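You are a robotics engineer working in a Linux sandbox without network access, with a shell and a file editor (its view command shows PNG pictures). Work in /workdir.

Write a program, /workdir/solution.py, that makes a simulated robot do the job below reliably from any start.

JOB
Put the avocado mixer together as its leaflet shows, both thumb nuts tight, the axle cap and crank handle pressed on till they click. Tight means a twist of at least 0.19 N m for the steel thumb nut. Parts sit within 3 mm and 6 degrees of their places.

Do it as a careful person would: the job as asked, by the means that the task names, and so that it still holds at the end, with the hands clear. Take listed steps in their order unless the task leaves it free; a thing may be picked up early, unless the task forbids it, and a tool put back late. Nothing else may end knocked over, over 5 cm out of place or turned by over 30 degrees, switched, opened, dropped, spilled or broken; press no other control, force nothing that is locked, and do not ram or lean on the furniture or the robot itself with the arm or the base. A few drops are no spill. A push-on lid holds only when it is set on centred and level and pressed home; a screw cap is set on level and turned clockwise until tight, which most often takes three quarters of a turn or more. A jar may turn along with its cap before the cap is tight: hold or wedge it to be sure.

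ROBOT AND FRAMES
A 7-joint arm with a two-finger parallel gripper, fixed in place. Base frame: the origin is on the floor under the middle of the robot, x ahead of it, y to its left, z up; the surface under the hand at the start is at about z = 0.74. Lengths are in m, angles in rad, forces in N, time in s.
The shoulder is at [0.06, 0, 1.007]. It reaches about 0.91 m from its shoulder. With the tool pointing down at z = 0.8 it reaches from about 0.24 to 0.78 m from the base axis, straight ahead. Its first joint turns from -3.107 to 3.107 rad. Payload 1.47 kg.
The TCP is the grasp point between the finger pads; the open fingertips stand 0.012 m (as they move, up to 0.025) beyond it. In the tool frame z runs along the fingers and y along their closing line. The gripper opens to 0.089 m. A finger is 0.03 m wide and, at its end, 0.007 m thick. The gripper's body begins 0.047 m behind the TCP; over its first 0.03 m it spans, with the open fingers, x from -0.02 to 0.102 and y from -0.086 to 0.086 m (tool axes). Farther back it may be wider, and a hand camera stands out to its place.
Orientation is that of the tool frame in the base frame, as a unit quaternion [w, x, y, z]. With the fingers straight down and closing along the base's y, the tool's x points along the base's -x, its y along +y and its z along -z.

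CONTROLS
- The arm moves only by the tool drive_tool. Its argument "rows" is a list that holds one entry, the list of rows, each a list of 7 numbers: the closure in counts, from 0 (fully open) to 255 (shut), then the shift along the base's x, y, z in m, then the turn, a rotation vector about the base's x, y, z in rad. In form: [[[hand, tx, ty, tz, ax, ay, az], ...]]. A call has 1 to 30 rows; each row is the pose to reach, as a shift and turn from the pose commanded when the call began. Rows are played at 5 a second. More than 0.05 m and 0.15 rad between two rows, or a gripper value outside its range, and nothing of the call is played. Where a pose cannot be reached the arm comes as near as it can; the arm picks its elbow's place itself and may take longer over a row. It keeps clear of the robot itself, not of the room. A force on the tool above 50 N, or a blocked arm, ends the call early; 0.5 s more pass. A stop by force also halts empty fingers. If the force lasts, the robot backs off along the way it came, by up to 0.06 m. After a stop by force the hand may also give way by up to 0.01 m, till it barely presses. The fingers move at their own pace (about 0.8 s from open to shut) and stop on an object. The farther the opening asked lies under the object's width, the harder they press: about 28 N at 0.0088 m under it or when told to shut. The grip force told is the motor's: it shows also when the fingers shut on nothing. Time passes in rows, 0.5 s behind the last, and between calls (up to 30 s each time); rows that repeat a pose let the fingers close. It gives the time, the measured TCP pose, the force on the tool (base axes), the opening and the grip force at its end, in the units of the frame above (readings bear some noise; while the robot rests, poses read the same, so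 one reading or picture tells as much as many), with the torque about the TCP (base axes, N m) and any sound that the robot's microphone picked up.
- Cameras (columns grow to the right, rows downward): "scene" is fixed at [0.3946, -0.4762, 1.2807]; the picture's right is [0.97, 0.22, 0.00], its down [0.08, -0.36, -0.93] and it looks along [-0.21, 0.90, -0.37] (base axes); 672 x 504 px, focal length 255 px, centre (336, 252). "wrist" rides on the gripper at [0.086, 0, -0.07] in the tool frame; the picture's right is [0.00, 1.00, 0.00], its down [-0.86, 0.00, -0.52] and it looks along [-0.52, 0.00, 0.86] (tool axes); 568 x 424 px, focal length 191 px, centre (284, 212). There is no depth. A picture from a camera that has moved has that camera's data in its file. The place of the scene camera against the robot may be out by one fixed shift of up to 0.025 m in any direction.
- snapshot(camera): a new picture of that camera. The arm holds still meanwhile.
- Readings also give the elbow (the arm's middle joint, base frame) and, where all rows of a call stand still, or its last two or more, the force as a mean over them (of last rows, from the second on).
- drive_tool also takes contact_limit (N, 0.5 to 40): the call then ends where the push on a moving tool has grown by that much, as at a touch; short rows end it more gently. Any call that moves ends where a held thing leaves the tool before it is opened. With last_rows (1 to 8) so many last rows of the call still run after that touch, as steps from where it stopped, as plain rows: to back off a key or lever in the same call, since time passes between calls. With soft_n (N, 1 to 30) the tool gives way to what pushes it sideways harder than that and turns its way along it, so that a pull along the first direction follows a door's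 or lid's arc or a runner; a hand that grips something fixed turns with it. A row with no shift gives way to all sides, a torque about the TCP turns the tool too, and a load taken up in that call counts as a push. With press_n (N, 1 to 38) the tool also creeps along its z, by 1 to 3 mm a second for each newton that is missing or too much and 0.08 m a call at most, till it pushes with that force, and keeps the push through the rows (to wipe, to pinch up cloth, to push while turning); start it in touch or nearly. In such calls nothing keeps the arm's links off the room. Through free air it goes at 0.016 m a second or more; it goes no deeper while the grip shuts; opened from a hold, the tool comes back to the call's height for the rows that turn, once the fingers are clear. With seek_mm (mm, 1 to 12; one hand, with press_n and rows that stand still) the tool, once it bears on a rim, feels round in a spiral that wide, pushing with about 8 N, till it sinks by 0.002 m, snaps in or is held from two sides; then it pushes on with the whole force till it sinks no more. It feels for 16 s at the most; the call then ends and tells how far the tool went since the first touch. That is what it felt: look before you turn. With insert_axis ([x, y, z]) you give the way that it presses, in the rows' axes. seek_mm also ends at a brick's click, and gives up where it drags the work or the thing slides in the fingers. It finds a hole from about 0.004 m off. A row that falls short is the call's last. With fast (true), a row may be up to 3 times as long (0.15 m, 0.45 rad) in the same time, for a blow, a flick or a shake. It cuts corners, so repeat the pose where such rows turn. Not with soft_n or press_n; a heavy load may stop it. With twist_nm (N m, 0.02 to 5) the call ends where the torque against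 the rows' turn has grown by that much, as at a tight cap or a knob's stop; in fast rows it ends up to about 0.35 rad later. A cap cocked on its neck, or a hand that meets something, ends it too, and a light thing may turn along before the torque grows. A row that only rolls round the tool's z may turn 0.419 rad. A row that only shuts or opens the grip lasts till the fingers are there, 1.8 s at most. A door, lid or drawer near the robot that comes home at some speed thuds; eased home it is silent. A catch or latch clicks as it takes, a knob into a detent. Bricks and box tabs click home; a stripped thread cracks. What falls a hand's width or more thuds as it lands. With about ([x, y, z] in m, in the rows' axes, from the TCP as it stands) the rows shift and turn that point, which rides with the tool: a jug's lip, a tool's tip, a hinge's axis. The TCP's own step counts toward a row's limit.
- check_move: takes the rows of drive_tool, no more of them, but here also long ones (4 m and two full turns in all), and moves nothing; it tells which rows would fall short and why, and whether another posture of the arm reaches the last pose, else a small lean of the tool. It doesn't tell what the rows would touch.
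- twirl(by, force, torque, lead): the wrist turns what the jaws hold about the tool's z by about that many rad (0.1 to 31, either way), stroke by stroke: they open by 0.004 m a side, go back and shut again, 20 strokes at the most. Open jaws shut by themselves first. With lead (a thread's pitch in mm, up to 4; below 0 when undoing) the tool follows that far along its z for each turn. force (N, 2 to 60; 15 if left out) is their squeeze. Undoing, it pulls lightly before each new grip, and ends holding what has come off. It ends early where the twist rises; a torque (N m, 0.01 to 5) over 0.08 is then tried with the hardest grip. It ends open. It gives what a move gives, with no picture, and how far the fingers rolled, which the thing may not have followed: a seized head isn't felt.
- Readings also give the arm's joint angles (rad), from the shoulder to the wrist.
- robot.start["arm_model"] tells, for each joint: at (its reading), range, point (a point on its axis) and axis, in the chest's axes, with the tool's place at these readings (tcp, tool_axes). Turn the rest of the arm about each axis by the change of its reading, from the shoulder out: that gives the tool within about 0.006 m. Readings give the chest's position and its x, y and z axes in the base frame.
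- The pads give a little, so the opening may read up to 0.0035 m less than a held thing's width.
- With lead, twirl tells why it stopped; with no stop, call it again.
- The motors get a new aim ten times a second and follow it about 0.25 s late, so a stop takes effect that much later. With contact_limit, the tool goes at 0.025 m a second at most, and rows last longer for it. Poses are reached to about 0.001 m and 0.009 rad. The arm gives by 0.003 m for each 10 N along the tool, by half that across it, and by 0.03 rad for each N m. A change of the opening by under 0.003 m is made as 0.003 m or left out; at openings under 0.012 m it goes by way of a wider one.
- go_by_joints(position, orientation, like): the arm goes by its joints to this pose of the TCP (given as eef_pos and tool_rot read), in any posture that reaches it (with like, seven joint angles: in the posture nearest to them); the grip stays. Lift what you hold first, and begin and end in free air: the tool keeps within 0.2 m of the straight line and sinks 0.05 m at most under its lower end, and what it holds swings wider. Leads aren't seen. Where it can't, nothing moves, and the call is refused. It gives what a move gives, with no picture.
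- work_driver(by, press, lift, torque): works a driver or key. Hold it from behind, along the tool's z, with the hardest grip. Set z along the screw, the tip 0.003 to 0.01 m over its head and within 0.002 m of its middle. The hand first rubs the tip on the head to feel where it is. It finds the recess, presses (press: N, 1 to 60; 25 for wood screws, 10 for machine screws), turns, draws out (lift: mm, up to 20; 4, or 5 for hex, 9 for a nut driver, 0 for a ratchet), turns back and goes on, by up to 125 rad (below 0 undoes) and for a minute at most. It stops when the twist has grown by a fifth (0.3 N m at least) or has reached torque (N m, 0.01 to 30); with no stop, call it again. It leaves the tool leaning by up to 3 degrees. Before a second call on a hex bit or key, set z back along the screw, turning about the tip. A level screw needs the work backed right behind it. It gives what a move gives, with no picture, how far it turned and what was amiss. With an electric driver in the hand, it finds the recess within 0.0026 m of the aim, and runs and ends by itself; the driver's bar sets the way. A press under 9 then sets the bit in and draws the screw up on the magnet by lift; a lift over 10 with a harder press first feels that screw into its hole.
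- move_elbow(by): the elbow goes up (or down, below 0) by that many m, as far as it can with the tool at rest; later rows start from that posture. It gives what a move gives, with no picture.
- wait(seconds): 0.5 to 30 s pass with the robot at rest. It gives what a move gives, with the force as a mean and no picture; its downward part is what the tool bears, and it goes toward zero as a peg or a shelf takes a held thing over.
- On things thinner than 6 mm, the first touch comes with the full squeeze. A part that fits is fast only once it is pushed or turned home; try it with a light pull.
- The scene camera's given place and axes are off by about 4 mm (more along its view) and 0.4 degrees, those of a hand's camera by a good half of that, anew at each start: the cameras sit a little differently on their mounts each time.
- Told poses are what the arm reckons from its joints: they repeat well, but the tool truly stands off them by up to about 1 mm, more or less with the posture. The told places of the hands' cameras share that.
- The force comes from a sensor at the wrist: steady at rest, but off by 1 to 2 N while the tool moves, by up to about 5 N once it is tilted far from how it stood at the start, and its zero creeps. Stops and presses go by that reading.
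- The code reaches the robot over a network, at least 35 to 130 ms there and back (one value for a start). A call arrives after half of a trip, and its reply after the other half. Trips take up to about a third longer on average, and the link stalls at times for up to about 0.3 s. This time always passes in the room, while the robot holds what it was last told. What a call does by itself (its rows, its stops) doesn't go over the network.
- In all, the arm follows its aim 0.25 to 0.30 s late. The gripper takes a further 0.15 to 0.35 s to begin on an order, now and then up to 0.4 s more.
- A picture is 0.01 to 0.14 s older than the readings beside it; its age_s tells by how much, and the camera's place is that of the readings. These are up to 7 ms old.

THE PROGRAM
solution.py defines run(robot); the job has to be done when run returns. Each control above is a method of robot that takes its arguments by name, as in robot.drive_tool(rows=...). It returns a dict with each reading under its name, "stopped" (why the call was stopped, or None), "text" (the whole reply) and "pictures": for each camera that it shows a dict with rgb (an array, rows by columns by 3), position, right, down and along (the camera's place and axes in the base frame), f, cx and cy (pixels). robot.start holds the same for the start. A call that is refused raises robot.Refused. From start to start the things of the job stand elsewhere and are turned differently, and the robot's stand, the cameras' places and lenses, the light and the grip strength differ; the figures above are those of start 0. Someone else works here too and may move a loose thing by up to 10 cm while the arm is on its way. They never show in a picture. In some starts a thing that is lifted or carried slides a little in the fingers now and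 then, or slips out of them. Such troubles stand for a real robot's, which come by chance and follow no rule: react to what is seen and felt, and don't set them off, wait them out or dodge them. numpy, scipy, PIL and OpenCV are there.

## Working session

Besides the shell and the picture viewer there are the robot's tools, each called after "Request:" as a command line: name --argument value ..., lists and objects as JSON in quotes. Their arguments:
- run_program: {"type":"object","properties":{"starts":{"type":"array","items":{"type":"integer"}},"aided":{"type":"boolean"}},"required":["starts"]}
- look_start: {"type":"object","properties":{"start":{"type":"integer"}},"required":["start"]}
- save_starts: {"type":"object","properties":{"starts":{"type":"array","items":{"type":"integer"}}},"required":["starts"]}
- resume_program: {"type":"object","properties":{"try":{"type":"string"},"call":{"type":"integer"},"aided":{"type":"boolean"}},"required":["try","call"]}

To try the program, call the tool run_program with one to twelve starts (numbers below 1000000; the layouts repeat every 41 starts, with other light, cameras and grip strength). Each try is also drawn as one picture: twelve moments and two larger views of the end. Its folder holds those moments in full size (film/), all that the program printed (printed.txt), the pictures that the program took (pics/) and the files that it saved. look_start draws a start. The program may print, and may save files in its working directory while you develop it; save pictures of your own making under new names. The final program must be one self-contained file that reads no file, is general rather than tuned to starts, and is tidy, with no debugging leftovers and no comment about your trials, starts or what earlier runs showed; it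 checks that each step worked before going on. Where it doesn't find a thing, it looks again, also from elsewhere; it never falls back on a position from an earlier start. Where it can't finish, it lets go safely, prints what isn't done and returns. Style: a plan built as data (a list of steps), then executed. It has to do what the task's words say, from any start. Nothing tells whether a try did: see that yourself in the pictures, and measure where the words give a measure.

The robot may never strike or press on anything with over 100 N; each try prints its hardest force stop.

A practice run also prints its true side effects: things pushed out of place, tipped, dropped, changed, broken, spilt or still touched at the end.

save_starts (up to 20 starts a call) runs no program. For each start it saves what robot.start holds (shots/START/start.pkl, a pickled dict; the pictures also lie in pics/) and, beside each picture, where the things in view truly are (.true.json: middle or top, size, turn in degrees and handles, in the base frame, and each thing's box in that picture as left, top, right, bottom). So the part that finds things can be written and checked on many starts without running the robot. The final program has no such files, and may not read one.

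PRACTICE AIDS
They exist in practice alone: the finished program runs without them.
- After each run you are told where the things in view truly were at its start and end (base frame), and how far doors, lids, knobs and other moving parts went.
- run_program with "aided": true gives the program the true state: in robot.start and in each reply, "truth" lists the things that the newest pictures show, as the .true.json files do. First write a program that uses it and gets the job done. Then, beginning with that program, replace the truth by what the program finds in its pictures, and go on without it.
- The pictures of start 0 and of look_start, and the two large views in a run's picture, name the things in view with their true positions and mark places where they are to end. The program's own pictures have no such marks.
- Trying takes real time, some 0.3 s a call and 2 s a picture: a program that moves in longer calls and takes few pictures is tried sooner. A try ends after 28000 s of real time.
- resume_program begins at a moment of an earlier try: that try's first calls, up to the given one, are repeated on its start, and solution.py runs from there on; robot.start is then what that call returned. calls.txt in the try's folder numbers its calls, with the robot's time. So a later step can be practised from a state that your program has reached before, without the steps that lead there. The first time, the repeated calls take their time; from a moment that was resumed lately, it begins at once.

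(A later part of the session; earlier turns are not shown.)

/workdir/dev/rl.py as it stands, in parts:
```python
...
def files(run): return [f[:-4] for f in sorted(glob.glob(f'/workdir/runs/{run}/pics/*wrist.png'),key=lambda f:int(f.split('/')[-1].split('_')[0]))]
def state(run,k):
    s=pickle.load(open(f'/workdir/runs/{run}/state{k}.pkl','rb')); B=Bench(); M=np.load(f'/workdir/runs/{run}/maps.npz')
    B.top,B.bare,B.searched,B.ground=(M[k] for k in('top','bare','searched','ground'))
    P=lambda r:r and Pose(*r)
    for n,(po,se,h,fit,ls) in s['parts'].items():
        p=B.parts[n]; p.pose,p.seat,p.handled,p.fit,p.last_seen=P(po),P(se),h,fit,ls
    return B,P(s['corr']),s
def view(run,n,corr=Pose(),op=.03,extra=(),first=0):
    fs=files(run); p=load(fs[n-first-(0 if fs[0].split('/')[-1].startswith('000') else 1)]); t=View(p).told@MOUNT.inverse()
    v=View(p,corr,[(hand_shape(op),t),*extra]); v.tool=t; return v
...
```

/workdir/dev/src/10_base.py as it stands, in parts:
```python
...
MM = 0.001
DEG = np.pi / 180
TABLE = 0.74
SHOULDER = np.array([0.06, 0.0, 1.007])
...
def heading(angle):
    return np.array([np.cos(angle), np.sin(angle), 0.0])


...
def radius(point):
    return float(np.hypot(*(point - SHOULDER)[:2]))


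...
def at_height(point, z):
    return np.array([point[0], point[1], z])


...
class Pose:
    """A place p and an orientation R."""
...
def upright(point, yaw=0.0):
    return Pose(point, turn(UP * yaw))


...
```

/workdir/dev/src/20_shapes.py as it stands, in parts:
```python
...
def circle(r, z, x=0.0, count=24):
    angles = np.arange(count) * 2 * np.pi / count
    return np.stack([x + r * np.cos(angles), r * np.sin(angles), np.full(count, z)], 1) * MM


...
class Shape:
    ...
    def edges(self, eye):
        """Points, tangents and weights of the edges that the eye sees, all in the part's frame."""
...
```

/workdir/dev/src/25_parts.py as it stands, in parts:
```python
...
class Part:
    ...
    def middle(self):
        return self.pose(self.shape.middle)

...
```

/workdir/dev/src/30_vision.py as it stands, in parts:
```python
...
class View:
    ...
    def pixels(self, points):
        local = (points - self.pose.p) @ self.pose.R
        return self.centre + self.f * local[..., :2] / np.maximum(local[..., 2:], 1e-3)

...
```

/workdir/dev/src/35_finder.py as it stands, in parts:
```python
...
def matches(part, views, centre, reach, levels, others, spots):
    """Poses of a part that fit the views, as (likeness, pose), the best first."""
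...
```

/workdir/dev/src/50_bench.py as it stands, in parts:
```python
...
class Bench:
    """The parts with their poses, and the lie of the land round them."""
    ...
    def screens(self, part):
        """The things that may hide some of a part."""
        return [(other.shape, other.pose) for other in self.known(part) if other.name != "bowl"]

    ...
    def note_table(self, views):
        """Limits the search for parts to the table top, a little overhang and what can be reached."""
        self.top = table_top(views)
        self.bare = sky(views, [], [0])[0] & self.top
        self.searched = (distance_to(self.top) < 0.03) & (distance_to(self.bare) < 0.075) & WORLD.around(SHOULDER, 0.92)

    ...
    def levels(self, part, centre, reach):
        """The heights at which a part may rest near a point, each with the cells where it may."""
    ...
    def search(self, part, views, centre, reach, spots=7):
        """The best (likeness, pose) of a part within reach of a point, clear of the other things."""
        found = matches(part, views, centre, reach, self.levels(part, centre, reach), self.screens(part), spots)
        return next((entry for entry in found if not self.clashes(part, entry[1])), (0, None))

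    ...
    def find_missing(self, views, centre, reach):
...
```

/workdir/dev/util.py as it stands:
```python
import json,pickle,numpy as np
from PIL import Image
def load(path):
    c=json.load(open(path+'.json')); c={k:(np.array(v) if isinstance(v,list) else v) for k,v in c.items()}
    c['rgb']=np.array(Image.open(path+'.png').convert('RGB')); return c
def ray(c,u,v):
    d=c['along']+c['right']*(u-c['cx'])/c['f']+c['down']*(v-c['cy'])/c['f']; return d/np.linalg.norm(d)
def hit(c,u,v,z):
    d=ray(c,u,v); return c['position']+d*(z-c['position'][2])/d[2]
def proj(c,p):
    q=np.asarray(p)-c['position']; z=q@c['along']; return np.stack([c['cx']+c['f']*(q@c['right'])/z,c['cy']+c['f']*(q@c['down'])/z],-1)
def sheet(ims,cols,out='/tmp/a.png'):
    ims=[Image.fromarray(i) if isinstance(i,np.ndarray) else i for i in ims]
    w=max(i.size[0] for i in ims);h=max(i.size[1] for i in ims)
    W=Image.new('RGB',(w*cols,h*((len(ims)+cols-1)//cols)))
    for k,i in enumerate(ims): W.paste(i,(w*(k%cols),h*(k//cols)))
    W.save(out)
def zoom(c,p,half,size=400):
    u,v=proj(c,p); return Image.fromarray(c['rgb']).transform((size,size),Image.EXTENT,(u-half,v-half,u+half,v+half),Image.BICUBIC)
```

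Request:
run_program --starts '[1,2,3,4,6,7,8,9,10,11,12,13]' --aided true

```text
start 1: the program ran to its end; ended at 507 s after 269 calls; force stops 0; side effects: none; picture: runs/024_start1/film.png
truly, at the start (base frame, m): mixer stand middle [0.644, 0.439, 0.831], turned -97.0 degrees; mixer bowl middle [0.461, 0.562, 0.778], turned 47.0 degrees; splash guard middle [0.754, 0.16, 0.751], turned -43.0 degrees; mashing paddle middle [0.291, 0.442, 0.82], turned -45.0 degrees; gear deck middle [0.538, 0.249, 0.756], turned -36.0 degrees; top plate middle [0.454, 0.2, 0.758], turned -56.0 degrees; short axle middle [0.608, 0.077, 0.772], turned -48.0 degrees; crank axle middle [0.64, 0.042, 0.791], turned -48.0 degrees; brass bushing middle [0.594, 0.024, 0.749], turned 138.0 degrees; small gear middle [0.208, 0.338, 0.75], turned -107.0 degrees; double gear middle [0.298, 0.546, 0.758], turned 64.0 degrees; drive gear middle [0.15, 0.466, 0.758], turned -179.0 degrees; spacer sleeve middle [0.652, -0.02, 0.759], turned -43.0 degrees; spacer sleeve middle [0.6, -0.053, 0.759], turned -142.0 degrees; crank arm middle [0.254, 0.263, 0.755], turned -60.0 degrees; steel thumb nut middle [0.374, 0.152, 0.747], turned -92.0 degrees
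truly, at the end (base frame, m): mixer stand middle [0.544, 0.398, 0.831], turned -54.0 degrees; mixer bowl middle [0.543, 0.398, 0.788], turned -36.0 degrees; splash guard middle [0.543, 0.399, 0.831], turned -29.0 degrees; mashing paddle middle [0.543, 0.398, 0.824], turned -53.0 degrees; gear deck middle [0.544, 0.398, 0.858], turned -54.0 degrees; top plate middle [0.454, 0.2, 0.758], turned -56.0 degrees; crank axle middle [0.602, 0.012, 0.785], turned 1.0 degrees; small gear middle [0.208, 0.338, 0.75], turned -107.0 degrees; double gear middle [0.298, 0.546, 0.758], turned 64.0 degrees; drive gear middle [0.15, 0.466, 0.758], turned -179.0 degrees; spacer sleeve middle [0.652, -0.02, 0.759], turned -43.0 degrees; spacer sleeve middle [0.6, -0.053, 0.759], turned -142.0 degrees; crank arm middle [0.254, 0.263, 0.755], turned -60.0 degrees; steel thumb nut middle [0.374, 0.152, 0.747], turned -92.0 degrees; steel thumb nut middle [0.708, -0.093, 0.747], turned -16.0 degrees; axle cap middle [0.662, -0.072, 0.747], turned -145.0 degrees
[crank axle c230]   TROUBLE it slipped out of the fingers
[crank axle c240]   TROUBLE the fingers did not close on it as they should
[crank axle c250]   TROUBLE the fingers did not close on it as they should
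[crank axle c257]   TROUBLE it has been moved
[crank axle c267]   TROUBLE the fingers did not close on it as they should
t=506 calls=269 cpu=51 mem=247M
Stopped at the crank axle: the fingers did not close on it as they should. Not fitted: crank axle, small gear, double gear, drive gear, first sleeve, second sleeve, top plate, first nut, second nut, crank arm, handle, cap.

start 2: the program ran to its end; ended at 1726 s after 1059 calls; force stops 0; side effects: none; picture: runs/024_start2/film.png
truly, at the start (base frame, m): mixer stand middle [0.46, 0.435, 0.831], turned -46.0 degrees; mixer bowl middle [0.518, 0.66, 0.778], turned 71.0 degrees; splash guard middle [0.633, 0.279, 0.751], turned -45.0 degrees; mashing paddle middle [0.184, 0.548, 0.82], turned -45.0 degrees; gear deck middle [0.406, 0.329, 0.761], turned -41.0 degrees; top plate middle [0.357, 0.273, 0.758], turned -41.0 degrees; short axle middle [0.527, 0.221, 0.772], turned -26.0 degrees; crank axle middle [0.57, 0.2, 0.791], turned -26.0 degrees; brass bushing middle [0.708, 0.08, 0.749], turned -151.0 degrees; small gear middle [0.217, 0.69, 0.75], turned 158.0 degrees; double gear middle [0.131, 0.421, 0.758], turned -111.0 degrees; drive gear middle [0.287, 0.418, 0.757], turned 84.0 degrees; spacer sleeve middle [0.607, 0.04, 0.759], turned -81.0 degrees; spacer sleeve middle [0.742, 0.177, 0.759], turned -132.0 degrees; crank arm middle [0.049, 0.574, 0.749], turned -174.0 degrees; steel thumb nut middle [0.359, 0.178, 0.747], turned -60.0 degrees
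truly, at the end (base frame, m): mixer stand middle [0.46, 0.435, 0.831], turned -46.0 degrees; mixer bowl middle [0.46, 0.435, 0.788], turned -168.0 degrees; splash guard middle [0.459, 0.435, 0.831], turned -31.0 degrees; gear deck middle [0.46, 0.434, 0.858], turned -46.0 degrees; top plate middle [0.459, 0.435, 0.905], turned -46.0 degrees; double gear middle [0.482, 0.412, 0.882], turned 158.0 degrees; drive gear middle [0.504, 0.389, 0.883], turned 13.0 degrees; crank arm middle [0.483, 0.409, 0.927], turned 137.0 degrees; steel thumb nut middle [0.39, 0.506, 0.914], turned -53.0 degrees; steel thumb nut middle [0.53, 0.363, 0.914], turned 113.0 degrees; axle cap middle [0.577, -0.026, 0.747], turned -105.0 degrees; crank handle middle [0.462, 0.428, 0.95], turned -81.0 degrees; plate rest middle [0.381, 0.3, 0.747], turned -41.0 degrees; axle holder middle [0.549, 0.21, 0.748], turned -26.0 degrees; peg board middle [0.189, 0.504, 0.754], turned -45.0 degrees
[gear deck c255]   TROUBLE it slipped out of the fingers
[handle c896]   TROUBLE it slipped out of the fingers
[handle c967]   TROUBLE it does not sit in its place
[handle c1015]   TROUBLE it did not click
[handle c1037]   TROUBLE it did not click
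[handle c1057]   TROUBLE it did not click
t=1726 calls=1059 cpu=70 mem=287M
Stopped at the handle: it did not click. Not fitted: handle, cap.

start 3: the program ran to its end; ended at 1069 s after 654 calls; force stops 0; side effects: none; picture: runs/024_start3/film.png
truly, at the start (base frame, m): mixer stand middle [0.403, 0.417, 0.831], turned -45.0 degrees; mixer bowl middle [0.339, 0.667, 0.778], turned 130.0 degrees; splash guard middle [0.571, 0.295, 0.751], turned 53.0 degrees; mashing paddle middle [0.185, 0.598, 0.82], turned -42.0 degrees; gear deck middle [0.335, 0.323, 0.761], turned -50.0 degrees; top plate middle [0.279, 0.275, 0.758], turned -50.0 degrees; short axle middle [0.483, 0.222, 0.772], turned -61.0 degrees; crank axle middle [0.506, 0.18, 0.791], turned -61.0 degrees; brass bushing middle [0.569, 0.152, 0.749], turned -126.0 degrees; small gear middle [0.51, 0.464, 0.75], turned -83.0 degrees; double gear middle [0.17, 0.472, 0.762], turned 133.0 degrees; drive gear middle [0.227, 0.184, 0.758], turned -6.0 degrees; spacer sleeve middle [0.515, 0.107, 0.759], turned 171.0 degrees; spacer sleeve middle [0.398, 0.139, 0.759], turned 139.0 degrees; crank arm middle [0.107, 0.433, 0.755], turned -26.0 degrees; steel thumb nut middle [0.456, 0.126, 0.747], turned -152.0 degrees
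truly, at the end (base frame, m): mixer stand middle [0.403, 0.417, 0.831], turned -45.0 degrees; mixer bowl middle [0.403, 0.417, 0.788], turned -155.0 degrees; splash guard middle [0.403, 0.416, 0.831], turned 68.0 degrees; gear deck middle [0.403, 0.417, 0.858], turned -45.0 degrees; top plate middle [0.403, 0.417, 0.905], turned -45.0 degrees; brass bushing middle [0.403, 0.417, 0.863], turned -97.0 degrees; double gear middle [0.425, 0.394, 0.882], turned 71.0 degrees; drive gear middle [0.448, 0.371, 0.882], turned -42.0 degrees; spacer sleeve middle [0.333, 0.488, 0.883], turned -144.0 degrees; crank arm middle [0.427, 0.388, 0.928], turned 140.0 degrees; steel thumb nut middle [0.332, 0.488, 0.914], turned -126.0 degrees; steel thumb nut middle [0.474, 0.346, 0.914], turned 63.0 degrees; axle cap middle [0.447, 0.371, 0.943], turned -76.0 degrees; crank handle middle [0.406, 0.405, 0.952], turned -120.0 degrees; plate rest middle [0.306, 0.299, 0.747], turned -50.0 degrees; axle holder middle [0.494, 0.2, 0.748], turned -61.0 degrees
t=1069 calls=654 cpu=59 mem=287M
The mixer is put together.

start 4: the program ran to its end; ended at 143 s after 57 calls; force stops 0; side effects: none; picture: runs/024_start4/film.png
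truly, at the start (base frame, m): mixer stand middle [0.596, 0.408, 0.831], turned -129.0 degrees; mixer bowl middle [0.519, 0.596, 0.778], turned -86.0 degrees; splash guard middle [0.797, 0.124, 0.751], turned 159.0 degrees; mashing paddle middle [0.266, 0.458, 0.82], turned -50.0 degrees; gear deck middle [0.462, 0.061, 0.746], turned 139.0 degrees; top plate middle [0.429, 0.221, 0.758], turned -43.0 degrees; crank axle middle [0.671, 0.18, 0.791], turned -55.0 degrees; brass bushing middle [0.37, 0.18, 0.749], turned 166.0 degrees; small gear middle [0.187, 0.416, 0.76], turned 31.0 degrees; double gear middle [0.367, 0.383, 0.768], turned -131.0 degrees; drive gear middle [0.3, 0.322, 0.768], turned 27.0 degrees; spacer sleeve middle [0.734, -0.014, 0.759], turned 124.0 degrees; spacer sleeve middle [0.606, 0.094, 0.759], turned 63.0 degrees; crank arm middle [0.14, 0.38, 0.755], turned 126.0 degrees; steel thumb nut middle [0.733, 0.258, 0.747], turned -167.0 degrees; steel thumb nut middle [0.594, 0.044, 0.747], turned -117.0 degrees
truly, at the end (base frame, m): mixer stand middle [0.596, 0.408, 0.831], turned -129.0 degrees; mixer bowl middle [0.519, 0.596, 0.778], turned -86.0 degrees; splash guard middle [0.797, 0.124, 0.751], turned 159.0 degrees; mashing paddle middle [0.266, 0.458, 0.82], turned -50.0 degrees; gear deck middle [0.462, 0.061, 0.746], turned 139.0 degrees; top plate middle [0.429, 0.221, 0.758], turned -43.0 degrees; crank axle middle [0.671, 0.18, 0.791], turned -55.0 degrees; brass bushing middle [0.37, 0.18, 0.749], turned 166.0 degrees; small gear middle [0.187, 0.416, 0.76], turned 31.0 degrees; double gear middle [0.367, 0.383, 0.768], turned -131.0 degrees; drive gear middle [0.3, 0.322, 0.768], turned 27.0 degrees; spacer sleeve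 middle [0.734, -0.014, 0.759], turned 124.0 degrees; spacer sleeve middle [0.606, 0.094, 0.759], turned 63.0 degrees; crank arm middle [0.14, 0.38, 0.755], turned 126.0 degrees; steel thumb nut middle [0.733, 0.258, 0.747], turned -167.0 degrees; steel thumb nut middle [0.594, 0.044, 0.747], turned -117.0 degrees
[None c25]   TROUBLE the arm did not get there (out of reach)
[None c27]   TROUBLE the arm did not get there (out of reach)
[None c29]   TROUBLE the arm did not get there (out of reach)
[None c53]   TROUBLE the arm did not get there (out of reach)
[None c55]   TROUBLE the arm did not get there (out of reach)
t=143 calls=57 cpu=49 mem=288M
Stopped at the bowl: the arm did not get there (out of reach). Not fitted: bowl, paddle, splash guard, gear deck, bushing, short axle, crank axle, small gear, double gear, drive gear, first sleeve, second sleeve, top plate, first nut, second nut, crank arm, handle, cap.

start 6: the program ran to its end; ended at 1117 s after 663 calls; force stops 0; side effects: none; picture: runs/024_start6/film.png
truly, at the start (base frame, m): mixer stand middle [0.485, 0.412, 0.831], turned -47.0 degrees; mixer bowl middle [0.461, 0.646, 0.778], turned 45.0 degrees; splash guard middle [0.672, 0.28, 0.751], turned -49.0 degrees; mashing paddle middle [0.184, 0.548, 0.82], turned -45.0 degrees; gear deck middle [0.385, 0.353, 0.761], turned -43.0 degrees; top plate middle [0.334, 0.299, 0.758], turned -43.0 degrees; short axle middle [0.495, 0.235, 0.772], turned -33.0 degrees; crank axle middle [0.535, 0.209, 0.791], turned -33.0 degrees; brass bushing middle [0.433, 0.1, 0.749], turned -124.0 degrees; small gear middle [0.116, 0.444, 0.75], turned -117.0 degrees; double gear middle [0.18, 0.34, 0.758], turned -167.0 degrees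; drive gear middle [0.199, 0.453, 0.768], turned 26.0 degrees; spacer sleeve middle [0.786, 0.174, 0.759], turned -128.0 degrees; spacer sleeve middle [0.391, 0.131, 0.759], turned -82.0 degrees; crank arm middle [0.342, 0.547, 0.755], turned 112.0 degrees; steel thumb nut middle [0.606, 0.011, 0.747], turned -146.0 degrees
truly, at the end (base frame, m): mixer stand middle [0.485, 0.412, 0.831], turned -47.0 degrees; mixer bowl middle [0.484, 0.412, 0.788], turned 179.0 degrees; splash guard middle [0.484, 0.412, 0.831], turned -36.0 degrees; gear deck middle [0.485, 0.412, 0.858], turned -47.0 degrees; top plate middle [0.485, 0.412, 0.905], turned -47.0 degrees; double gear middle [0.506, 0.389, 0.882], turned 101.0 degrees; drive gear middle [0.528, 0.366, 0.882], turned -45.0 degrees; spacer sleeve middle [0.416, 0.485, 0.883], turned -85.0 degrees; crank arm middle [0.508, 0.384, 0.928], turned 136.0 degrees; steel thumb nut middle [0.416, 0.485, 0.914], turned -116.0 degrees; steel thumb nut middle [0.553, 0.339, 0.914], turned 98.0 degrees; axle cap middle [0.527, 0.367, 0.943], turned 115.0 degrees; crank handle middle [0.488, 0.403, 0.951], turned 120.0 degrees; plate rest middle [0.359, 0.326, 0.747], turned -43.0 degrees; axle holder middle [0.515, 0.222, 0.748], turned -34.0 degrees
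t=1117 calls=663 cpu=59 mem=287M
The mixer is put together.

start 7: the program ran to its end; ended at 994 s after 600 calls; force stops 0; side effects: none; picture: runs/024_start7/film.png
truly, at the start (base frame, m): mixer stand middle [0.531, 0.373, 0.831], turned -45.0 degrees; mixer bowl middle [0.438, 0.62, 0.778], turned -95.0 degrees; splash guard middle [0.676, 0.192, 0.751], turned -49.0 degrees; mashing paddle middle [0.235, 0.489, 0.82], turned -44.0 degrees; gear deck middle [0.464, 0.242, 0.761], turned -48.0 degrees; top plate middle [0.409, 0.192, 0.758], turned -48.0 degrees; short axle middle [0.567, 0.102, 0.772], turned -11.0 degrees; crank axle middle [0.614, 0.093, 0.791], turned -11.0 degrees; brass bushing middle [0.542, 0.02, 0.749], turned 13.0 degrees; small gear middle [0.388, 0.477, 0.75], turned -55.0 degrees; double gear middle [0.338, 0.382, 0.759], turned 69.0 degrees; drive gear middle [0.272, 0.572, 0.758], turned -113.0 degrees; spacer sleeve middle [0.591, -0.006, 0.759], turned 0.0 degrees; spacer sleeve middle [0.838, 0.073, 0.759], turned 158.0 degrees; crank arm middle [0.177, 0.379, 0.755], turned 128.0 degrees; steel thumb nut middle [0.728, 0.085, 0.747], turned 153.0 degrees
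truly, at the end (base frame, m): mixer stand middle [0.531, 0.373, 0.831], turned -45.0 degrees; mixer bowl middle [0.531, 0.373, 0.788], turned 146.0 degrees; splash guard middle [0.531, 0.374, 0.831], turned -19.0 degrees; gear deck middle [0.531, 0.373, 0.858], turned -45.0 degrees; top plate middle [0.531, 0.373, 0.905], turned -45.0 degrees; double gear middle [0.554, 0.351, 0.882], turned -6.0 degrees; drive gear middle [0.576, 0.328, 0.882], turned -164.0 degrees; spacer sleeve middle [0.46, 0.444, 0.883], turned 46.0 degrees; crank arm middle [0.557, 0.347, 0.928], turned 136.0 degrees; steel thumb nut middle [0.46, 0.444, 0.914], turned -175.0 degrees; steel thumb nut middle [0.602, 0.302, 0.914], turned 56.0 degrees; axle cap middle [0.62, -0.041, 0.747], turned -46.0 degrees; crank handle middle [0.685, 0.578, 0.752], turned -80.0 degrees; plate rest middle [0.436, 0.216, 0.747], turned -48.0 degrees; peg board middle [0.24, 0.445, 0.754], turned -44.0 degrees; axle holder middle [0.59, 0.098, 0.748], turned -11.0 degrees
[handle c567]   TROUBLE it has been moved
[handle c580]   TROUBLE there is no way to take it to its place
[handle c586]   TROUBLE there is no way to take it to its place
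[handle c592]   TROUBLE there is no way to take it to its place
[handle c598]   TROUBLE there is no way to take it to its place
t=994 calls=600 cpu=66 mem=287M
Stopped at the handle: there is no way to take it to its place. Not fitted: handle, cap.

start 8: the program ran to its end; ended at 1389 s after 852 calls; force stops 0; side effects: none; picture: runs/024_start8/film.png
truly, at the start (base frame, m): mixer stand middle [0.516, 0.315, 0.831], turned -47.0 degrees; mixer bowl middle [0.543, 0.578, 0.778], turned -29.0 degrees; splash guard middle [0.65, 0.163, 0.751], turned -49.0 degrees; mashing paddle middle [0.22, 0.442, 0.82], turned -45.0 degrees; gear deck middle [0.317, 0.141, 0.746], turned -47.0 degrees; top plate middle [0.374, 0.193, 0.758], turned -42.0 degrees; short axle middle [0.551, 0.078, 0.772], turned -17.0 degrees; crank axle middle [0.597, 0.064, 0.791], turned -17.0 degrees; brass bushing middle [0.708, 0.068, 0.749], turned -73.0 degrees; small gear middle [0.192, 0.27, 0.75], turned 68.0 degrees; double gear middle [0.352, 0.615, 0.758], turned -53.0 degrees; drive gear middle [0.289, 0.486, 0.758], turned -25.0 degrees; spacer sleeve middle [0.527, 0.022, 0.759], turned 103.0 degrees; spacer sleeve middle [0.745, -0.005, 0.759], turned 58.0 degrees; crank arm middle [0.132, 0.354, 0.749], turned 153.0 degrees; steel thumb nut middle [0.582, -0.092, 0.747], turned -97.0 degrees
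truly, at the end (base frame, m): mixer stand middle [0.516, 0.315, 0.831], turned -47.0 degrees; mixer bowl middle [0.517, 0.315, 0.788], turned -179.0 degrees; splash guard middle [0.516, 0.315, 0.831], turned -41.0 degrees; mashing paddle middle [0.516, 0.315, 0.824], turned -45.0 degrees; gear deck middle [0.517, 0.315, 0.858], turned -47.0 degrees; top plate middle [0.516, 0.316, 0.905], turned -47.0 degrees; double gear middle [0.539, 0.292, 0.882], turned -130.0 degrees; drive gear middle [0.56, 0.269, 0.883], turned -109.0 degrees; spacer sleeve middle [0.447, 0.388, 0.883], turned 155.0 degrees; crank arm middle [0.539, 0.289, 0.928], turned 137.0 degrees; steel thumb nut middle [0.585, 0.243, 0.914], turned -153.0 degrees; steel thumb nut middle [0.447, 0.388, 0.914], turned -139.0 degrees; axle cap middle [0.503, -0.038, 0.747], turned -88.0 degrees; crank handle middle [0.518, 0.308, 0.95], turned 42.0 degrees; plate rest middle [0.399, 0.219, 0.747], turned -42.0 degrees; peg board middle [0.224, 0.398, 0.754], turned -45.0 degrees
[drive gear c310]   TROUBLE it has been moved
[handle c744]   TROUBLE it does not sit in its place
[handle c784]   TROUBLE it did not click
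[handle c806]   TROUBLE it did not click
[handle c828]   TROUBLE it did not click
[handle c850]   TROUBLE it did not click
t=1389 calls=852 cpu=65 mem=272M
Stopped at the handle: it did not click. Not fitted: handle, cap.

start 9: the program ran to its end; ended at 1180 s after 737 calls; force stops 0; side effects: mixer grip is still touched; picture: runs/024_start9/film.png
truly, at the start (base frame, m): mixer stand middle [0.415, 0.411, 0.831], turned -48.0 degrees; mixer bowl middle [0.307, 0.642, 0.778], turned 18.0 degrees; splash guard middle [0.538, 0.236, 0.751], turned -142.0 degrees; mashing paddle middle [0.114, 0.548, 0.82], turned -45.0 degrees; gear deck middle [0.295, 0.341, 0.761], turned -45.0 degrees; top plate middle [0.243, 0.288, 0.758], turned -45.0 degrees; short axle middle [0.408, 0.194, 0.772], turned -42.0 degrees; crank axle middle [0.444, 0.162, 0.791], turned -42.0 degrees; brass bushing middle [0.141, 0.281, 0.749], turned 168.0 degrees; small gear middle [0.143, 0.411, 0.76], turned -14.0 degrees; double gear middle [0.054, 0.386, 0.758], turned -42.0 degrees; drive gear middle [0.142, 0.666, 0.758], turned 170.0 degrees; spacer sleeve middle [0.606, 0.307, 0.759], turned 66.0 degrees; spacer sleeve middle [0.41, 0.06, 0.759], turned 104.0 degrees; crank arm middle [0.004, 0.482, 0.755], turned 111.0 degrees; steel thumb nut middle [0.477, -0.016, 0.747], turned 64.0 degrees
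truly, at the end (base frame, m): mixer stand middle [0.415, 0.41, 0.831], turned -48.0 degrees; mixer bowl middle [0.416, 0.41, 0.788], turned 61.0 degrees; splash guard middle [0.416, 0.41, 0.831], turned -131.0 degrees; gear deck middle [0.415, 0.41, 0.858], turned -48.0 degrees; top plate middle [0.415, 0.41, 0.905], turned -48.0 degrees; double gear middle [0.437, 0.387, 0.882], turned -30.0 degrees; drive gear middle [0.459, 0.363, 0.882], turned 130.0 degrees; crank arm middle [0.441, 0.383, 0.928], turned 132.0 degrees; steel thumb nut middle [0.482, 0.337, 0.914], turned 3.0 degrees; steel thumb nut middle [0.348, 0.484, 0.914], turned 32.0 degrees; axle cap middle [0.251, 0.199, 0.747], turned -111.0 degrees; crank handle middle [0.287, 0.541, 0.822], turned 114.0 degrees; peg board middle [0.118, 0.504, 0.754], turned -45.0 degrees; plate rest middle [0.268, 0.314, 0.747], turned -45.0 degrees; axle holder middle [0.426, 0.178, 0.748], turned -42.0 degrees
[handle c693]   TROUBLE the arm did not get there (out of reach)
[handle c695]   TROUBLE in recover
[handle c697]   TROUBLE in recover
[handle c698]   TROUBLE the arm did not get there (out of reach)
[handle c700]   TROUBLE in recover
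[handle c702]   TROUBLE in recover
[handle c703]   TROUBLE the arm did not get there (out of reach)
[handle c705]   TROUBLE in recover
[handle c707]   TROUBLE in recover
[handle c708]   TROUBLE the arm did not get there (out of reach)
[handle c710]   TROUBLE in recover
[handle c712]   TROUBLE in recover
[handle c713]   TROUBLE the arm did not get there (out of reach)
[handle c715]   TROUBLE in recover
[handle c717]   TROUBLE in recover
[handle c717]   TROUBLE a part is still in the fingers
[handle c719]   TROUBLE in recover
[handle c721]   TROUBLE in recover
[handle c721]   TROUBLE a part is still in the fingers
[handle c723]   TROUBLE in recover
[handle c725]   TROUBLE in recover
[handle c725]   TROUBLE a part is still in the fingers
[handle c727]   TROUBLE in recover
[handle c729]   TROUBLE in recover
[handle c729]   TROUBLE a part is still in the fingers
[handle c731]   TROUBLE in recover
[handle c733]   TROUBLE in recover
[handle c733]   TROUBLE a part is still in the fingers
[handle c735]   TROUBLE in recover
[handle c737]   TROUBLE in recover
t=1180 calls=737 cpu=63 mem=294M
Stopped at the handle: the arm did not get there (out of reach). Not fitted: handle, cap.

start 10: the program ran to its end; ended at 1353 s after 802 calls; force stops 0; side effects: none; picture: runs/024_start10/film.png
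truly, at the start (base frame, m): mixer stand middle [0.552, 0.486, 0.831], turned -46.0 degrees; mixer bowl middle [0.423, 0.629, 0.778], turned -134.0 degrees; splash guard middle [0.724, 0.305, 0.751], turned -164.0 degrees; mashing paddle middle [0.219, 0.626, 0.82], turned -37.0 degrees; gear deck middle [0.446, 0.4, 0.761], turned -30.0 degrees; top plate middle [0.409, 0.335, 0.758], turned -30.0 degrees; short axle middle [0.503, 0.194, 0.772], turned -16.0 degrees; crank axle middle [0.55, 0.18, 0.791], turned -16.0 degrees; brass bushing middle [0.645, 0.199, 0.749], turned 127.0 degrees; small gear middle [0.345, 0.292, 0.75], turned 42.0 degrees; double gear middle [0.32, 0.551, 0.768], turned -123.0 degrees; drive gear middle [0.232, 0.327, 0.758], turned -78.0 degrees; spacer sleeve middle [0.755, 0.161, 0.759], turned 16.0 degrees; spacer sleeve middle [0.632, 0.045, 0.759], turned 105.0 degrees; crank arm middle [0.181, 0.451, 0.755], turned 167.0 degrees; steel thumb nut middle [0.593, 0.117, 0.747], turned -1.0 degrees
truly, at the end (base frame, m): mixer stand middle [0.509, 0.444, 0.831], turned -45.0 degrees; mixer bowl middle [0.509, 0.444, 0.788], turned -102.0 degrees; splash guard middle [0.509, 0.444, 0.831], turned -170.0 degrees; gear deck middle [0.509, 0.444, 0.858], turned -45.0 degrees; top plate middle [0.508, 0.444, 0.905], turned -45.0 degrees; crank axle middle [0.553, 0.399, 0.9], turned -41.0 degrees; double gear middle [0.531, 0.421, 0.882], turned 162.0 degrees; drive gear middle [0.553, 0.399, 0.883], turned -104.0 degrees; spacer sleeve middle [0.438, 0.514, 0.883], turned 61.0 degrees; crank arm middle [0.531, 0.417, 0.927], turned 140.0 degrees; steel thumb nut middle [0.438, 0.515, 0.914], turned 133.0 degrees; steel thumb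 nut middle [0.579, 0.373, 0.914], turned 49.0 degrees; axle cap middle [0.412, 0.208, 0.747], turned 104.0 degrees; crank handle middle [0.51, 0.435, 0.95], turned 173.0 degrees; plate rest middle [0.408, 0.358, 0.747], turned -39.0 degrees; axle holder middle [0.526, 0.186, 0.748], turned -17.0 degrees
[first nut c410]   TROUBLE it slipped out of the fingers
[crank arm c636]   TROUBLE it slipped out of the fingers
[handle c704]   TROUBLE it does not sit in its place
[handle c739]   TROUBLE it did not click
[handle c759]   TROUBLE it did not click
[handle c779]   TROUBLE it did not click
[handle c800]   TROUBLE it did not click
t=1352 calls=802 cpu=67 mem=272M
Stopped at the handle: it did not click. Not fitted: handle, cap.

start 11: the program ran to its end; ended at 1172 s after 691 calls; force stops 0; side effects: none; picture: runs/024_start11/film.png
truly, at the start (base frame, m): mixer stand middle [0.582, 0.463, 0.831], turned -162.0 degrees; mixer bowl middle [0.384, 0.615, 0.778], turned 128.0 degrees; splash guard middle [0.739, 0.204, 0.751], turned 51.0 degrees; mashing paddle middle [0.255, 0.477, 0.82], turned -45.0 degrees; gear deck middle [0.445, 0.272, 0.761], turned -44.0 degrees; top plate middle [0.394, 0.219, 0.758], turned -44.0 degrees; short axle middle [0.593, 0.118, 0.772], turned -37.0 degrees; crank axle middle [0.632, 0.09, 0.791], turned -37.0 degrees; brass bushing middle [0.707, -0.036, 0.749], turned 7.0 degrees; small gear middle [0.279, 0.534, 0.749], turned 130.0 degrees; double gear middle [0.165, 0.378, 0.758], turned 175.0 degrees; drive gear middle [0.226, 0.315, 0.758], turned -24.0 degrees; spacer sleeve middle [0.475, 0.026, 0.759], turned -4.0 degrees; spacer sleeve middle [0.42, 0.082, 0.759], turned 170.0 degrees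; crank arm middle [0.364, 0.456, 0.759], turned 9.0 degrees; steel thumb nut middle [0.872, 0.147, 0.747], turned -146.0 degrees
truly, at the end (base frame, m): mixer stand middle [0.544, 0.362, 0.831], turned 159.0 degrees; mixer bowl middle [0.545, 0.362, 0.788], turned 61.0 degrees; splash guard middle [0.544, 0.362, 0.831], turned 66.0 degrees; mashing paddle middle [0.545, 0.362, 0.824], turned -20.0 degrees; gear deck middle [0.545, 0.362, 0.858], turned -22.0 degrees; top plate middle [0.545, 0.362, 0.905], turned -22.0 degrees; crank axle middle [0.604, 0.339, 0.899], turned -24.0 degrees; small gear middle [0.545, 0.362, 0.882], turned -140.0 degrees; double gear middle [0.575, 0.35, 0.882], turned 107.0 degrees; drive gear middle [0.604, 0.338, 0.882], turned -84.0 degrees; spacer sleeve middle [0.451, 0.399, 0.883], turned 50.0 degrees; spacer sleeve middle [0.637, 0.325, 0.883], turned 150.0 degrees; crank arm middle [0.364, 0.456, 0.759], turned 9.0 degrees; steel thumb nut middle [0.637, 0.325, 0.914], turned 161.0 degrees; steel thumb nut middle [0.451, 0.399, 0.914], turned -133.0 degrees; axle cap middle [0.72, 0.09, 0.747], turned 79.0 degrees
[second nut c615]   TROUBLE row 1 steps farther than a row can; nothing moved
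[second nut c642]   TROUBLE it does not sit in its place
[second nut c654]   TROUBLE it slipped out of the fingers
[second nut c683]   TROUBLE it is not on its post
[second nut c689]   TROUBLE it is not on its post
t=1172 calls=691 cpu=74 mem=287M
Stopped at the second nut: it is not on its post. Not fitted: second nut, crank arm, handle, cap.

start 12: the program ran to its end; ended at 1042 s after 614 calls; force stops 0; side effects: none; picture: runs/024_start12/film.png
truly, at the start (base frame, m): mixer stand middle [0.462, 0.34, 0.831], turned -48.0 degrees; mixer bowl middle [0.514, 0.575, 0.778], turned 43.0 degrees; splash guard middle [0.635, 0.219, 0.751], turned 129.0 degrees; mashing paddle middle [0.184, 0.477, 0.82], turned -45.0 degrees; gear deck middle [0.387, 0.26, 0.761], turned -45.0 degrees; top plate middle [0.335, 0.208, 0.758], turned -45.0 degrees; short axle middle [0.531, 0.128, 0.772], turned -32.0 degrees; crank axle middle [0.572, 0.102, 0.791], turned -32.0 degrees; brass bushing middle [0.194, 0.247, 0.749], turned 16.0 degrees; small gear middle [0.43, 0.528, 0.75], turned -76.0 degrees; double gear middle [0.363, 0.573, 0.758], turned -136.0 degrees; drive gear middle [0.297, 0.15, 0.758], turned -59.0 degrees; spacer sleeve middle [0.444, 0.06, 0.759], turned -13.0 degrees; spacer sleeve middle [0.474, 0.034, 0.759], turned -102.0 degrees; crank arm middle [0.153, 0.324, 0.755], turned 34.0 degrees; steel thumb nut middle [0.49, 0.086, 0.747], turned -145.0 degrees
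truly, at the end (base frame, m): mixer stand middle [0.461, 0.34, 0.831], turned -48.0 degrees; mixer bowl middle [0.461, 0.34, 0.788], turned -80.0 degrees; splash guard middle [0.461, 0.341, 0.831], turned 155.0 degrees; mashing paddle middle [0.461, 0.34, 0.824], turned -48.0 degrees; gear deck middle [0.461, 0.339, 0.858], turned -48.0 degrees; top plate middle [0.461, 0.339, 0.905], turned -48.0 degrees; short axle middle [0.482, 0.316, 0.88], turned 11.0 degrees; crank axle middle [0.503, 0.292, 0.9], turned -44.0 degrees; brass bushing middle [0.461, 0.34, 0.863], turned -2.0 degrees; small gear middle [0.461, 0.34, 0.882], turned -166.0 degrees; double gear middle [0.482, 0.315, 0.882], turned 158.0 degrees; drive gear middle [0.503, 0.292, 0.882], turned -104.0 degrees; spacer sleeve middle [0.528, 0.265, 0.883], turned -47.0 degrees; spacer sleeve middle [0.395, 0.415, 0.883], turned -27.0 degrees; crank arm middle [0.483, 0.31, 0.928], turned 139.0 degrees; steel thumb nut middle [0.395, 0.414, 0.914], turned -148.0 degrees
[handle c566]   TROUBLE it has been moved
[handle c585]   TROUBLE the fingers met something on their way down
[handle c594]   TROUBLE the fingers met something on their way down
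[handle c604]   TROUBLE the fingers met something on their way down
[handle c612]   TROUBLE the fingers met something on their way down
t=1042 calls=614 cpu=64 mem=272M
Stopped at the handle: the fingers met something on their way down. Not fitted: handle, cap.

start 13: the program ran to its end; ended at 591 s after 317 calls; force stops 0; side effects: none; picture: runs/024_start13/film.png
truly, at the start (base frame, m): mixer stand middle [0.62, 0.442, 0.831], turned -134.0 degrees; mixer bowl middle [0.382, 0.6, 0.778], turned -129.0 degrees; splash guard middle [0.82, 0.141, 0.751], turned 27.0 degrees; mashing paddle middle [0.269, 0.523, 0.82], turned -46.0 degrees; gear deck middle [0.501, 0.284, 0.761], turned -39.0 degrees; top plate middle [0.454, 0.226, 0.758], turned -39.0 degrees; short axle middle [0.617, 0.147, 0.772], turned -39.0 degrees; crank axle middle [0.654, 0.117, 0.791], turned -39.0 degrees; brass bushing middle [0.708, -0.074, 0.749], turned 127.0 degrees; small gear middle [0.367, 0.378, 0.75], turned 45.0 degrees; double gear middle [0.478, 0.508, 0.758], turned -45.0 degrees; drive gear middle [0.288, 0.294, 0.758], turned 147.0 degrees; spacer sleeve middle [0.663, 0.283, 0.759], turned 71.0 degrees; spacer sleeve middle [0.443, 0.15, 0.759], turned 45.0 degrees; crank arm middle [0.172, 0.426, 0.755], turned -36.0 degrees; steel thumb nut middle [0.76, 0.039, 0.747], turned 45.0 degrees
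truly, at the end (base frame, m): mixer stand middle [0.572, 0.369, 0.831], turned -48.0 degrees; mixer bowl middle [0.572, 0.37, 0.788], turned 158.0 degrees; splash guard middle [0.573, 0.371, 0.831], turned 55.0 degrees; mashing paddle middle [0.572, 0.37, 0.824], turned -47.0 degrees; gear deck middle [0.501, 0.284, 0.761], turned -39.0 degrees; top plate middle [0.454, 0.226, 0.758], turned -39.0 degrees; short axle middle [0.617, 0.147, 0.772], turned -39.0 degrees; crank axle middle [0.654, 0.117, 0.791], turned -39.0 degrees; brass bushing middle [0.708, -0.074, 0.749], turned 127.0 degrees; small gear middle [0.367, 0.378, 0.75], turned 45.0 degrees; double gear middle [0.478, 0.508, 0.758], turned -45.0 degrees; drive gear middle [0.288, 0.294, 0.758], turned 147.0 degrees; spacer sleeve middle [0.727, 0.273, 0.759], turned 76.0 degrees; spacer sleeve middle [0.443, 0.15, 0.759], turned 45.0 degrees; crank arm middle [0.172, 0.426, 0.755], turned -36.0 degrees; steel thumb nut middle [0.76, 0.039, 0.747], turned 45.0 degrees
[paddle c146]   TROUBLE it does not sit in its place
[gear deck c295]   TROUBLE there is no way to take it to its place
[gear deck c300]   TROUBLE there is no way to take it to its place
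[gear deck c305]   TROUBLE there is no way to take it to its place
[gear deck c310]   TROUBLE there is no way to take it to its place
[gear deck c315]   TROUBLE there is no way to take it to its place
t=591 calls=317 cpu=70 mem=272M
Stopped at the gear deck: there is no way to take it to its place. Not fitted: gear deck, bushing, short axle, crank axle, small gear, double gear, drive gear, first sleeve, second sleeve, top plate, first nut, second nut, crank arm, handle, cap.
```

```bash
cd /workdir/dev; cd ../runs; for s in 8 10; do echo "## $s"; sed -n '/== 16 handle/,$p' 024_start$s/log.txt | grep -v "can row 1$" | grep "gap\|seat\|hold\|hand\|snap\|TROUBLE" | head -17 | tr -s ' ' | cut -c1-130; done; echo "## 3"; sed -n '/== 15 crank/,$p' 024_start3/log.txt | grep "seat" | tr -s ' ' | cut -c1-130
```

```text
## 8
== 16 handle call 692 t=1148 cpu=61
 search handle 0.48 False
 plan handle 7 inf
 plan handle 31 5.9 pitch -45 25.6 [ 0. 0. 30.7] roll -6 -35
 search handle 0.56 False
 plan handle 7 0.0 pitch 0 25.6 [ 0. 0. 31.] roll -7 -5
 hold 0.54 0.50 [0. 0. 0.] [0. 0. 0.]
 in hand c719 p137 
 gap -0.1 [-0.3 1.2] [-0.3 0.2 1.1] clicks 0
 press 14 gap -0.9 [-1.4 1.1 6.8] clicks 0
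 press 14 gap -1.5 [-2.3 1.5 10.1] clicks 0
 press 14 gap -1.8 [-1.8 1.7 11.3] clicks 0
 press 21 gap -2.6 [-2.5 1.7 15.8] clicks 0
 press 21 gap -2.9 [-2.5 1.5 17.8] clicks 0
 >> 736 heard snap
 press 28 gap -4.2 [-3.4 1.6 23. ] clicks 1
 seated? 0.32 0.37 [0.8 2.3 1.3] [1.8 2.5 4.2] tilt 1.5
## 10
== 16 handle call 657 t=1119 cpu=63
 search handle 0.49 True
 plan handle 7 inf
 plan handle 31 3.8 pitch -45 25.6 [ 0. 0. 31.] roll -13 78
 search handle 0.58 False
 plan handle 7 0.0 pitch 0 25.6 [ 0. 0. 31.] roll 4 1
 hold 0.39 0.34 [0. 0. 0.] [0. 0. 0.]
 in hand c682 p130 
 gap 0.0 [-0.2 0.8] [-0.5 0.3 1. ] clicks 0
 press 14 gap -2.2 [-1.3 1. 6.3] clicks 0
 press 14 gap -2.7 [-1.8 1.2 9.1] clicks 0
 press 14 gap -3.1 [-2. 1.3 11.1] clicks 0
 press 21 gap -3.8 [-2.1 1.4 15.2] clicks 0
 press 21 gap -4.0 [-1.8 1.5 16.6] clicks 0
 >> 698 heard snap
 press 21 gap -5.1 [-2.5 1.6 18.4] clicks 1
 seated? 0.41 0.42 [1.3 2.2 4.2] [1.3 2.2 4.4] tilt 1.3
## 3
 seated? 0.62 0.62 [-0.4 -0.7 -0.2] [-0.6 -0.7 0.2] tilt 1.1
 seat c572 p118 ERR [-0.6 0.8 -0. ] tilt 0/1 dyaw -0.5 stand ERR [-0.3 -0.1 -0. ] tilt 0/0 dyaw -0.0
 seated? 0.62 0.26 [-0.4 1.9 -1.8] [-0.1 0.1 16. ] tilt 1.9
 seat c620 p127 stand ERR [-0.4 -0.1 -0. ] tilt 0/0 dyaw -0.0
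 seated? 0.66 0.66 [-0.1 -0.4 0. ] [-0.1 -0.4 0.1] tilt 1.2
 seat c653 p133 stand ERR [-0.5 -0.1 -0. ] tilt 0/0 dyaw -0.1
```

```bash
cd /workdir/dev; grep -n "^def " util.py dimfit.py; grep -h "seat c" ../runs/024_start8/log.txt | tail -2 | cut -c1-100;  cat > /tmp/q.py <<'E'
from rl import *
ims=[]
for run,ns in (('024_start8',(138,139)),('024_start3',(126,127))):
    B,corr,_=state(run,16); c=B.parts['crank arm']; h=B.parts['handle']
    seat=upright(at_height(c.pose(np.array([52,0,25.5])*MM),TABLE+.1935))
    for n in ns:
        v=view(run,n,corr,0); im=v.smooth.clip(0,255).astype(np.uint8); px=v.pixels(seat(h.shape.middle)[None])[0]; px=(px+v.pixels(c.pose.p[None])[0])/2
        x0,y0=int(px[0]-65),int(px[1]-65); K=3; cr=cv2.resize(im[max(y0,0):y0+130,x0:x0+130],None,fx=K,fy=K,interpolation=cv2.INTER_CUBIC)
        for sh,po in ((h.shape,seat),(c.shape,c.pose)):
            for q in v.pixels(po(v.edges(sh,po)[0]))[::2]: cv2.circle(cr,(int((q[0]-x0+.5)*K),int((q[1]-max(y0,0)+.5)*K)),0,(0,255,0))
        ims.append(cv2.resize(cr,(390,390)))
cv2.imwrite('/tmp/a.png',np.vstack([np.hstack(ims[:2]),np.hstack(ims[2:])])[:,:,::-1])
E
python - < /tmp/q.py
```

```text
util.py:3:def load(path):
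util.py:6:def ray(c,u,v):
util.py:8:def hit(c,u,v,z):
util.py:10:def proj(c,p):
util.py:12:def sheet(ims,cols,out='/tmp/a.png'):
util.py:18:def zoom(c,p,half,size=400):
dimfit.py:5:def pics(run,cam='wrist'): return [load(f[:-4]) for f in sorted(glob.glob(f'/workdir/runs/{run}*/pics/*{cam}.png'))]
dimfit.py:6:def overlay(view,items,centre=None,half=None,size=400,others=()):
dimfit.py:16:def joint(objs,cal=np.zeros(7),fitcal=True,iters=(3,2,1.5,1.5),fitdims=True):
dimfit.py:60:def report(objs):
   seat c692 p130 ERR [-0.   1.8  1. ] tilt 0/2 dyaw 0.0 stand ERR [ 1.   1.6 -0. ] tilt 0/0 dyaw 0.
   seat c744 p139  stand ERR [ 1.   1.5 -0. ] tilt 0/0 dyaw 0.4
```

View /tmp/a.png

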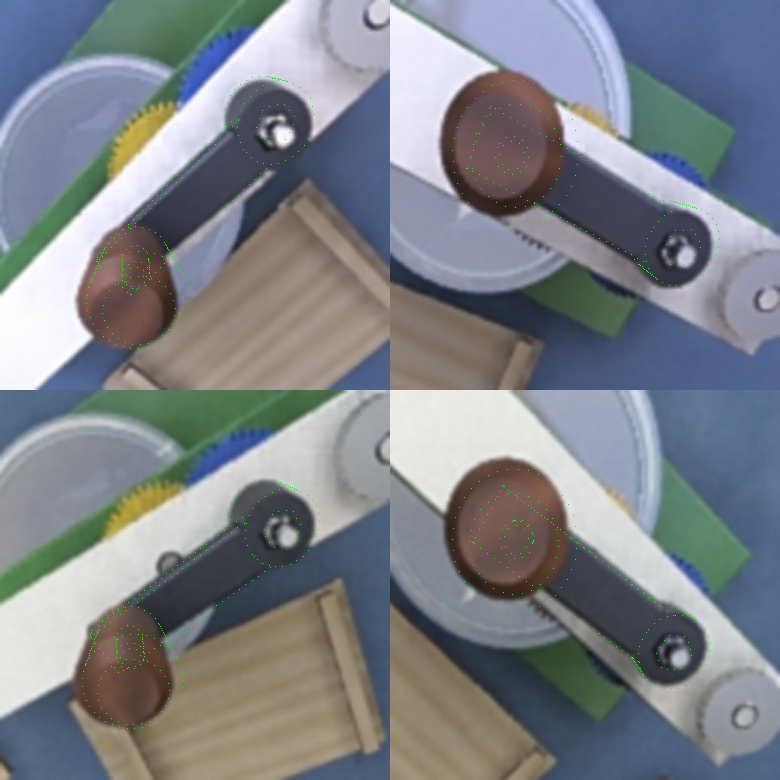

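```bash
cd /workdir/dev; cat >> rl.py <<'E'
def shots(run):
    f=open(f'/workdir/runs/{run}/shots.pkl','rb'); out={}
    while True:
        try: p,c,t=pickle.load(f); out[p]=(c,t)
        except EOFError: return out
E
cat > /tmp/q.py <<'E'
from rl import *
for s in (2,3,6,8,10):
    S=shots('024_start%d'%s); out=[]; last=None
    for p in sorted(S):
        d={t['name']:t for t in S[p][1]}
        if 'crank arm' in d and d['crank arm']['centre'][2]>.9:
            k=tuple((n[6:9],d[n].get('tilt')) for n in ('crank arm','crank axle','crank handle') if n in d and d[n]['centre'][2]>.89)
            if k[0]!=last: out.append('p%d %s'%(p,' '.join('%s=%s'%x for x in k)))
            last=k[0]
    print(s,' | '.join(out))
E
python - < /tmp/q.py; cd ../runs; echo "## 4";  grep -v "can row 1$" 024_start4/log.txt | head -4 | cut -c1-220; echo "## 9"; sed -n '/== 16 handle/,$p' 024_start9/log.txt | grep -v "can row 1$" | head -12 | tr -s ' '| cut -c1-220
```

```text
2 p127 arm=0 axl=0 | p128 arm=2 axl=0 | p147 arm=4 axl=2 | p152 arm=24 axl=1
3 p116 arm=1 axl=0 | p126 arm=3 axl=1
6 p109 arm=0 axl=0 | p110 arm=2 axl=0 | p119 arm=3 axl=2
8 p128 arm=0 axl=0 | p129 arm=2 axl=0 | p138 arm=3 axl=2 | p143 arm=13 axl=1
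10 p121 arm=0 axl=0 | p122 arm=2 axl=0 | p131 arm=4 axl=2 | p136 arm=22 axl=1
## 4
     >> 25 out of reach, approached as far as the arm can row 27 (row 27: the arm is stretched; short by 0.033 m and 0.0 rad)
  TROUBLE the arm did not get there (out of reach)
     >> 27 out of reach, approached as far as the arm can row 2 (row 2: the arm is stretched; short by 0.022 m and 0.0 rad)
  TROUBLE the arm did not get there (out of reach)
## 9
== 16 handle call 669 t=1086 cpu=54
 search handle 0.46 False
 located c673 p113 [0.474 0.567 0.752] r 0.70 fit 0.54 
 plan handle 7 inf
 plan handle 31 inf
 plan handle 31 3.7 pitch -72 40 [-2. 0. 20.] roll 73 77
 there? 0.52 of 0.52, fit 0.54 [-0.8 0.8 0. ]
 picked w 39.6 [ 0.5 -0. 0.3] [-0. 0.1 -0.4]
 search handle 0.51 False
 located c686 p116 [0.236 0.576 0.751] r 0.60 fit 0.58 
 plan handle 7 inf
 plan handle 31 4.3 pitch -34 25.6 [ 0. 0. 31.] roll -13 76
```

```bash
cd /workdir/runs; echo "## 9"; sed -n '/== 16 handle/,$p' 024_start9/log.txt | grep -v "can row 1$" | sed -n 13,19p | tr -s ' '| cut -c1-250; cd ../dev; cat > /tmp/q.py <<'E'
from rl import *
def log(*a): pass
run='024_start4'; fs=files(run); print(len(fs),[f.split('/')[-1] for f in fs[:12]])
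V=[view(run,n,Pose(),.0888) for n in range(1,10)]
B=Bench(); B.note_table(V); d=35*DEG
sc,po=B.search(B.stand,V,SHOULDER+.45*heading(d),.6); B.stand.pose=po; print(sc,po.p)
B.find_missing(V,SHOULDER+.45*heading(d),.6)
for n in ('top plate','gear deck'): p=B.parts[n]; print(n,p.pose and (p.middle.round(3),radius(p.middle)))
p=B.parts['top plate']; p.pose=None
print([(round(a,2),b(p.shape.middle).round(2)) for a,b in matches(p,V,SHOULDER+.45*heading(d),.6,B.levels(p,SHOULDER+.45*heading(d),.6),B.screens(p),7)])
E
python - < /tmp/q.py; sed -n 20,27p ../runs/024_start4/calls.txt | tr '\n' ';'
```

```text
## 9
 there? 0.52 of 0.52, fit 0.58 [0.8 0.8 0. ]
 picked w 25.2 [ 0. 0. -0.] [-0.4 1.6 0. ]
 >> 693 out of reach, approached as far as the arm can row 16 (row 16: joint 7 at its end (1 is at the shoulder); short by 0.001 m and 0.07 rad)
 TROUBLE the arm did not get there (out of reach)
 >> 694 out of reach, approached as far as the arm can row 3 (row 3: joint 7 at its end (1 is at the shoulder); short by 0.003 m and 0.017 rad)
 >> 695 out of reach, approached as far as the arm can row 1 (row 1: joint 7 at its end (1 is at the shoulder); short by 0.009 m and 0.087 rad)
 TROUBLE in recover
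19 ['000_wrist', '005_wrist', '008_wrist', '012_wrist', '015_wrist', '019_wrist', '021_wrist', '024_wrist', '026_wrist', '028_wrist', '044_wrist', '046_wrist']
0.49387338495684185 [0.59648393 0.4089058  0.73999911]
top plate (array([0.972, 0.137, 0.743]), 0.9224221828450211)
gear deck (array([0.462, 0.061, 0.745]), 0.4066628389665208)
[(np.float64(0.25), array([0.97, 0.14, 0.74])), (np.float64(0.24), array([0.97, 0.14, 0.74])), (np.float64(0.2), array([0.88, 0.23, 0.74])), (np.float64(0.19), array([0.83, 0.29, 0.74])), (np.float64(0.13), array([0.49, 0.17, 0.76])), (np.float64(0.08), array([0.8 , 0.43, 0.76])), (np.float64(0.05), array([0.78, 0.39, 0.76])), (np.float64(0.05), array([0.79, 0.05, 0.74])), (np.float64(0.05), array([0.85, 0.09, 0.74])), (np.float64(0.05), array([0.79, 0.05, 0.74])), (np.float64(0.04), array([0.37, 0.26, 0.74])), (np.float64(0.04), array([0.85, 0.16, 0.74])), (np.float64(0.03), array([0.5 , 0.16, 0.74])), (np.float64(0.01), array([0.35, 0.28, 0.74]))]
20 27.4 s snapshot;21 29.2 s drive_tool;22 29.3 s snapshot;23 31.2 s drive_tool;24 31.3 s snapshot;25 61.8 s drive_tool;26 63.6 s drive_tool;27 64.8 s drive_tool;
```

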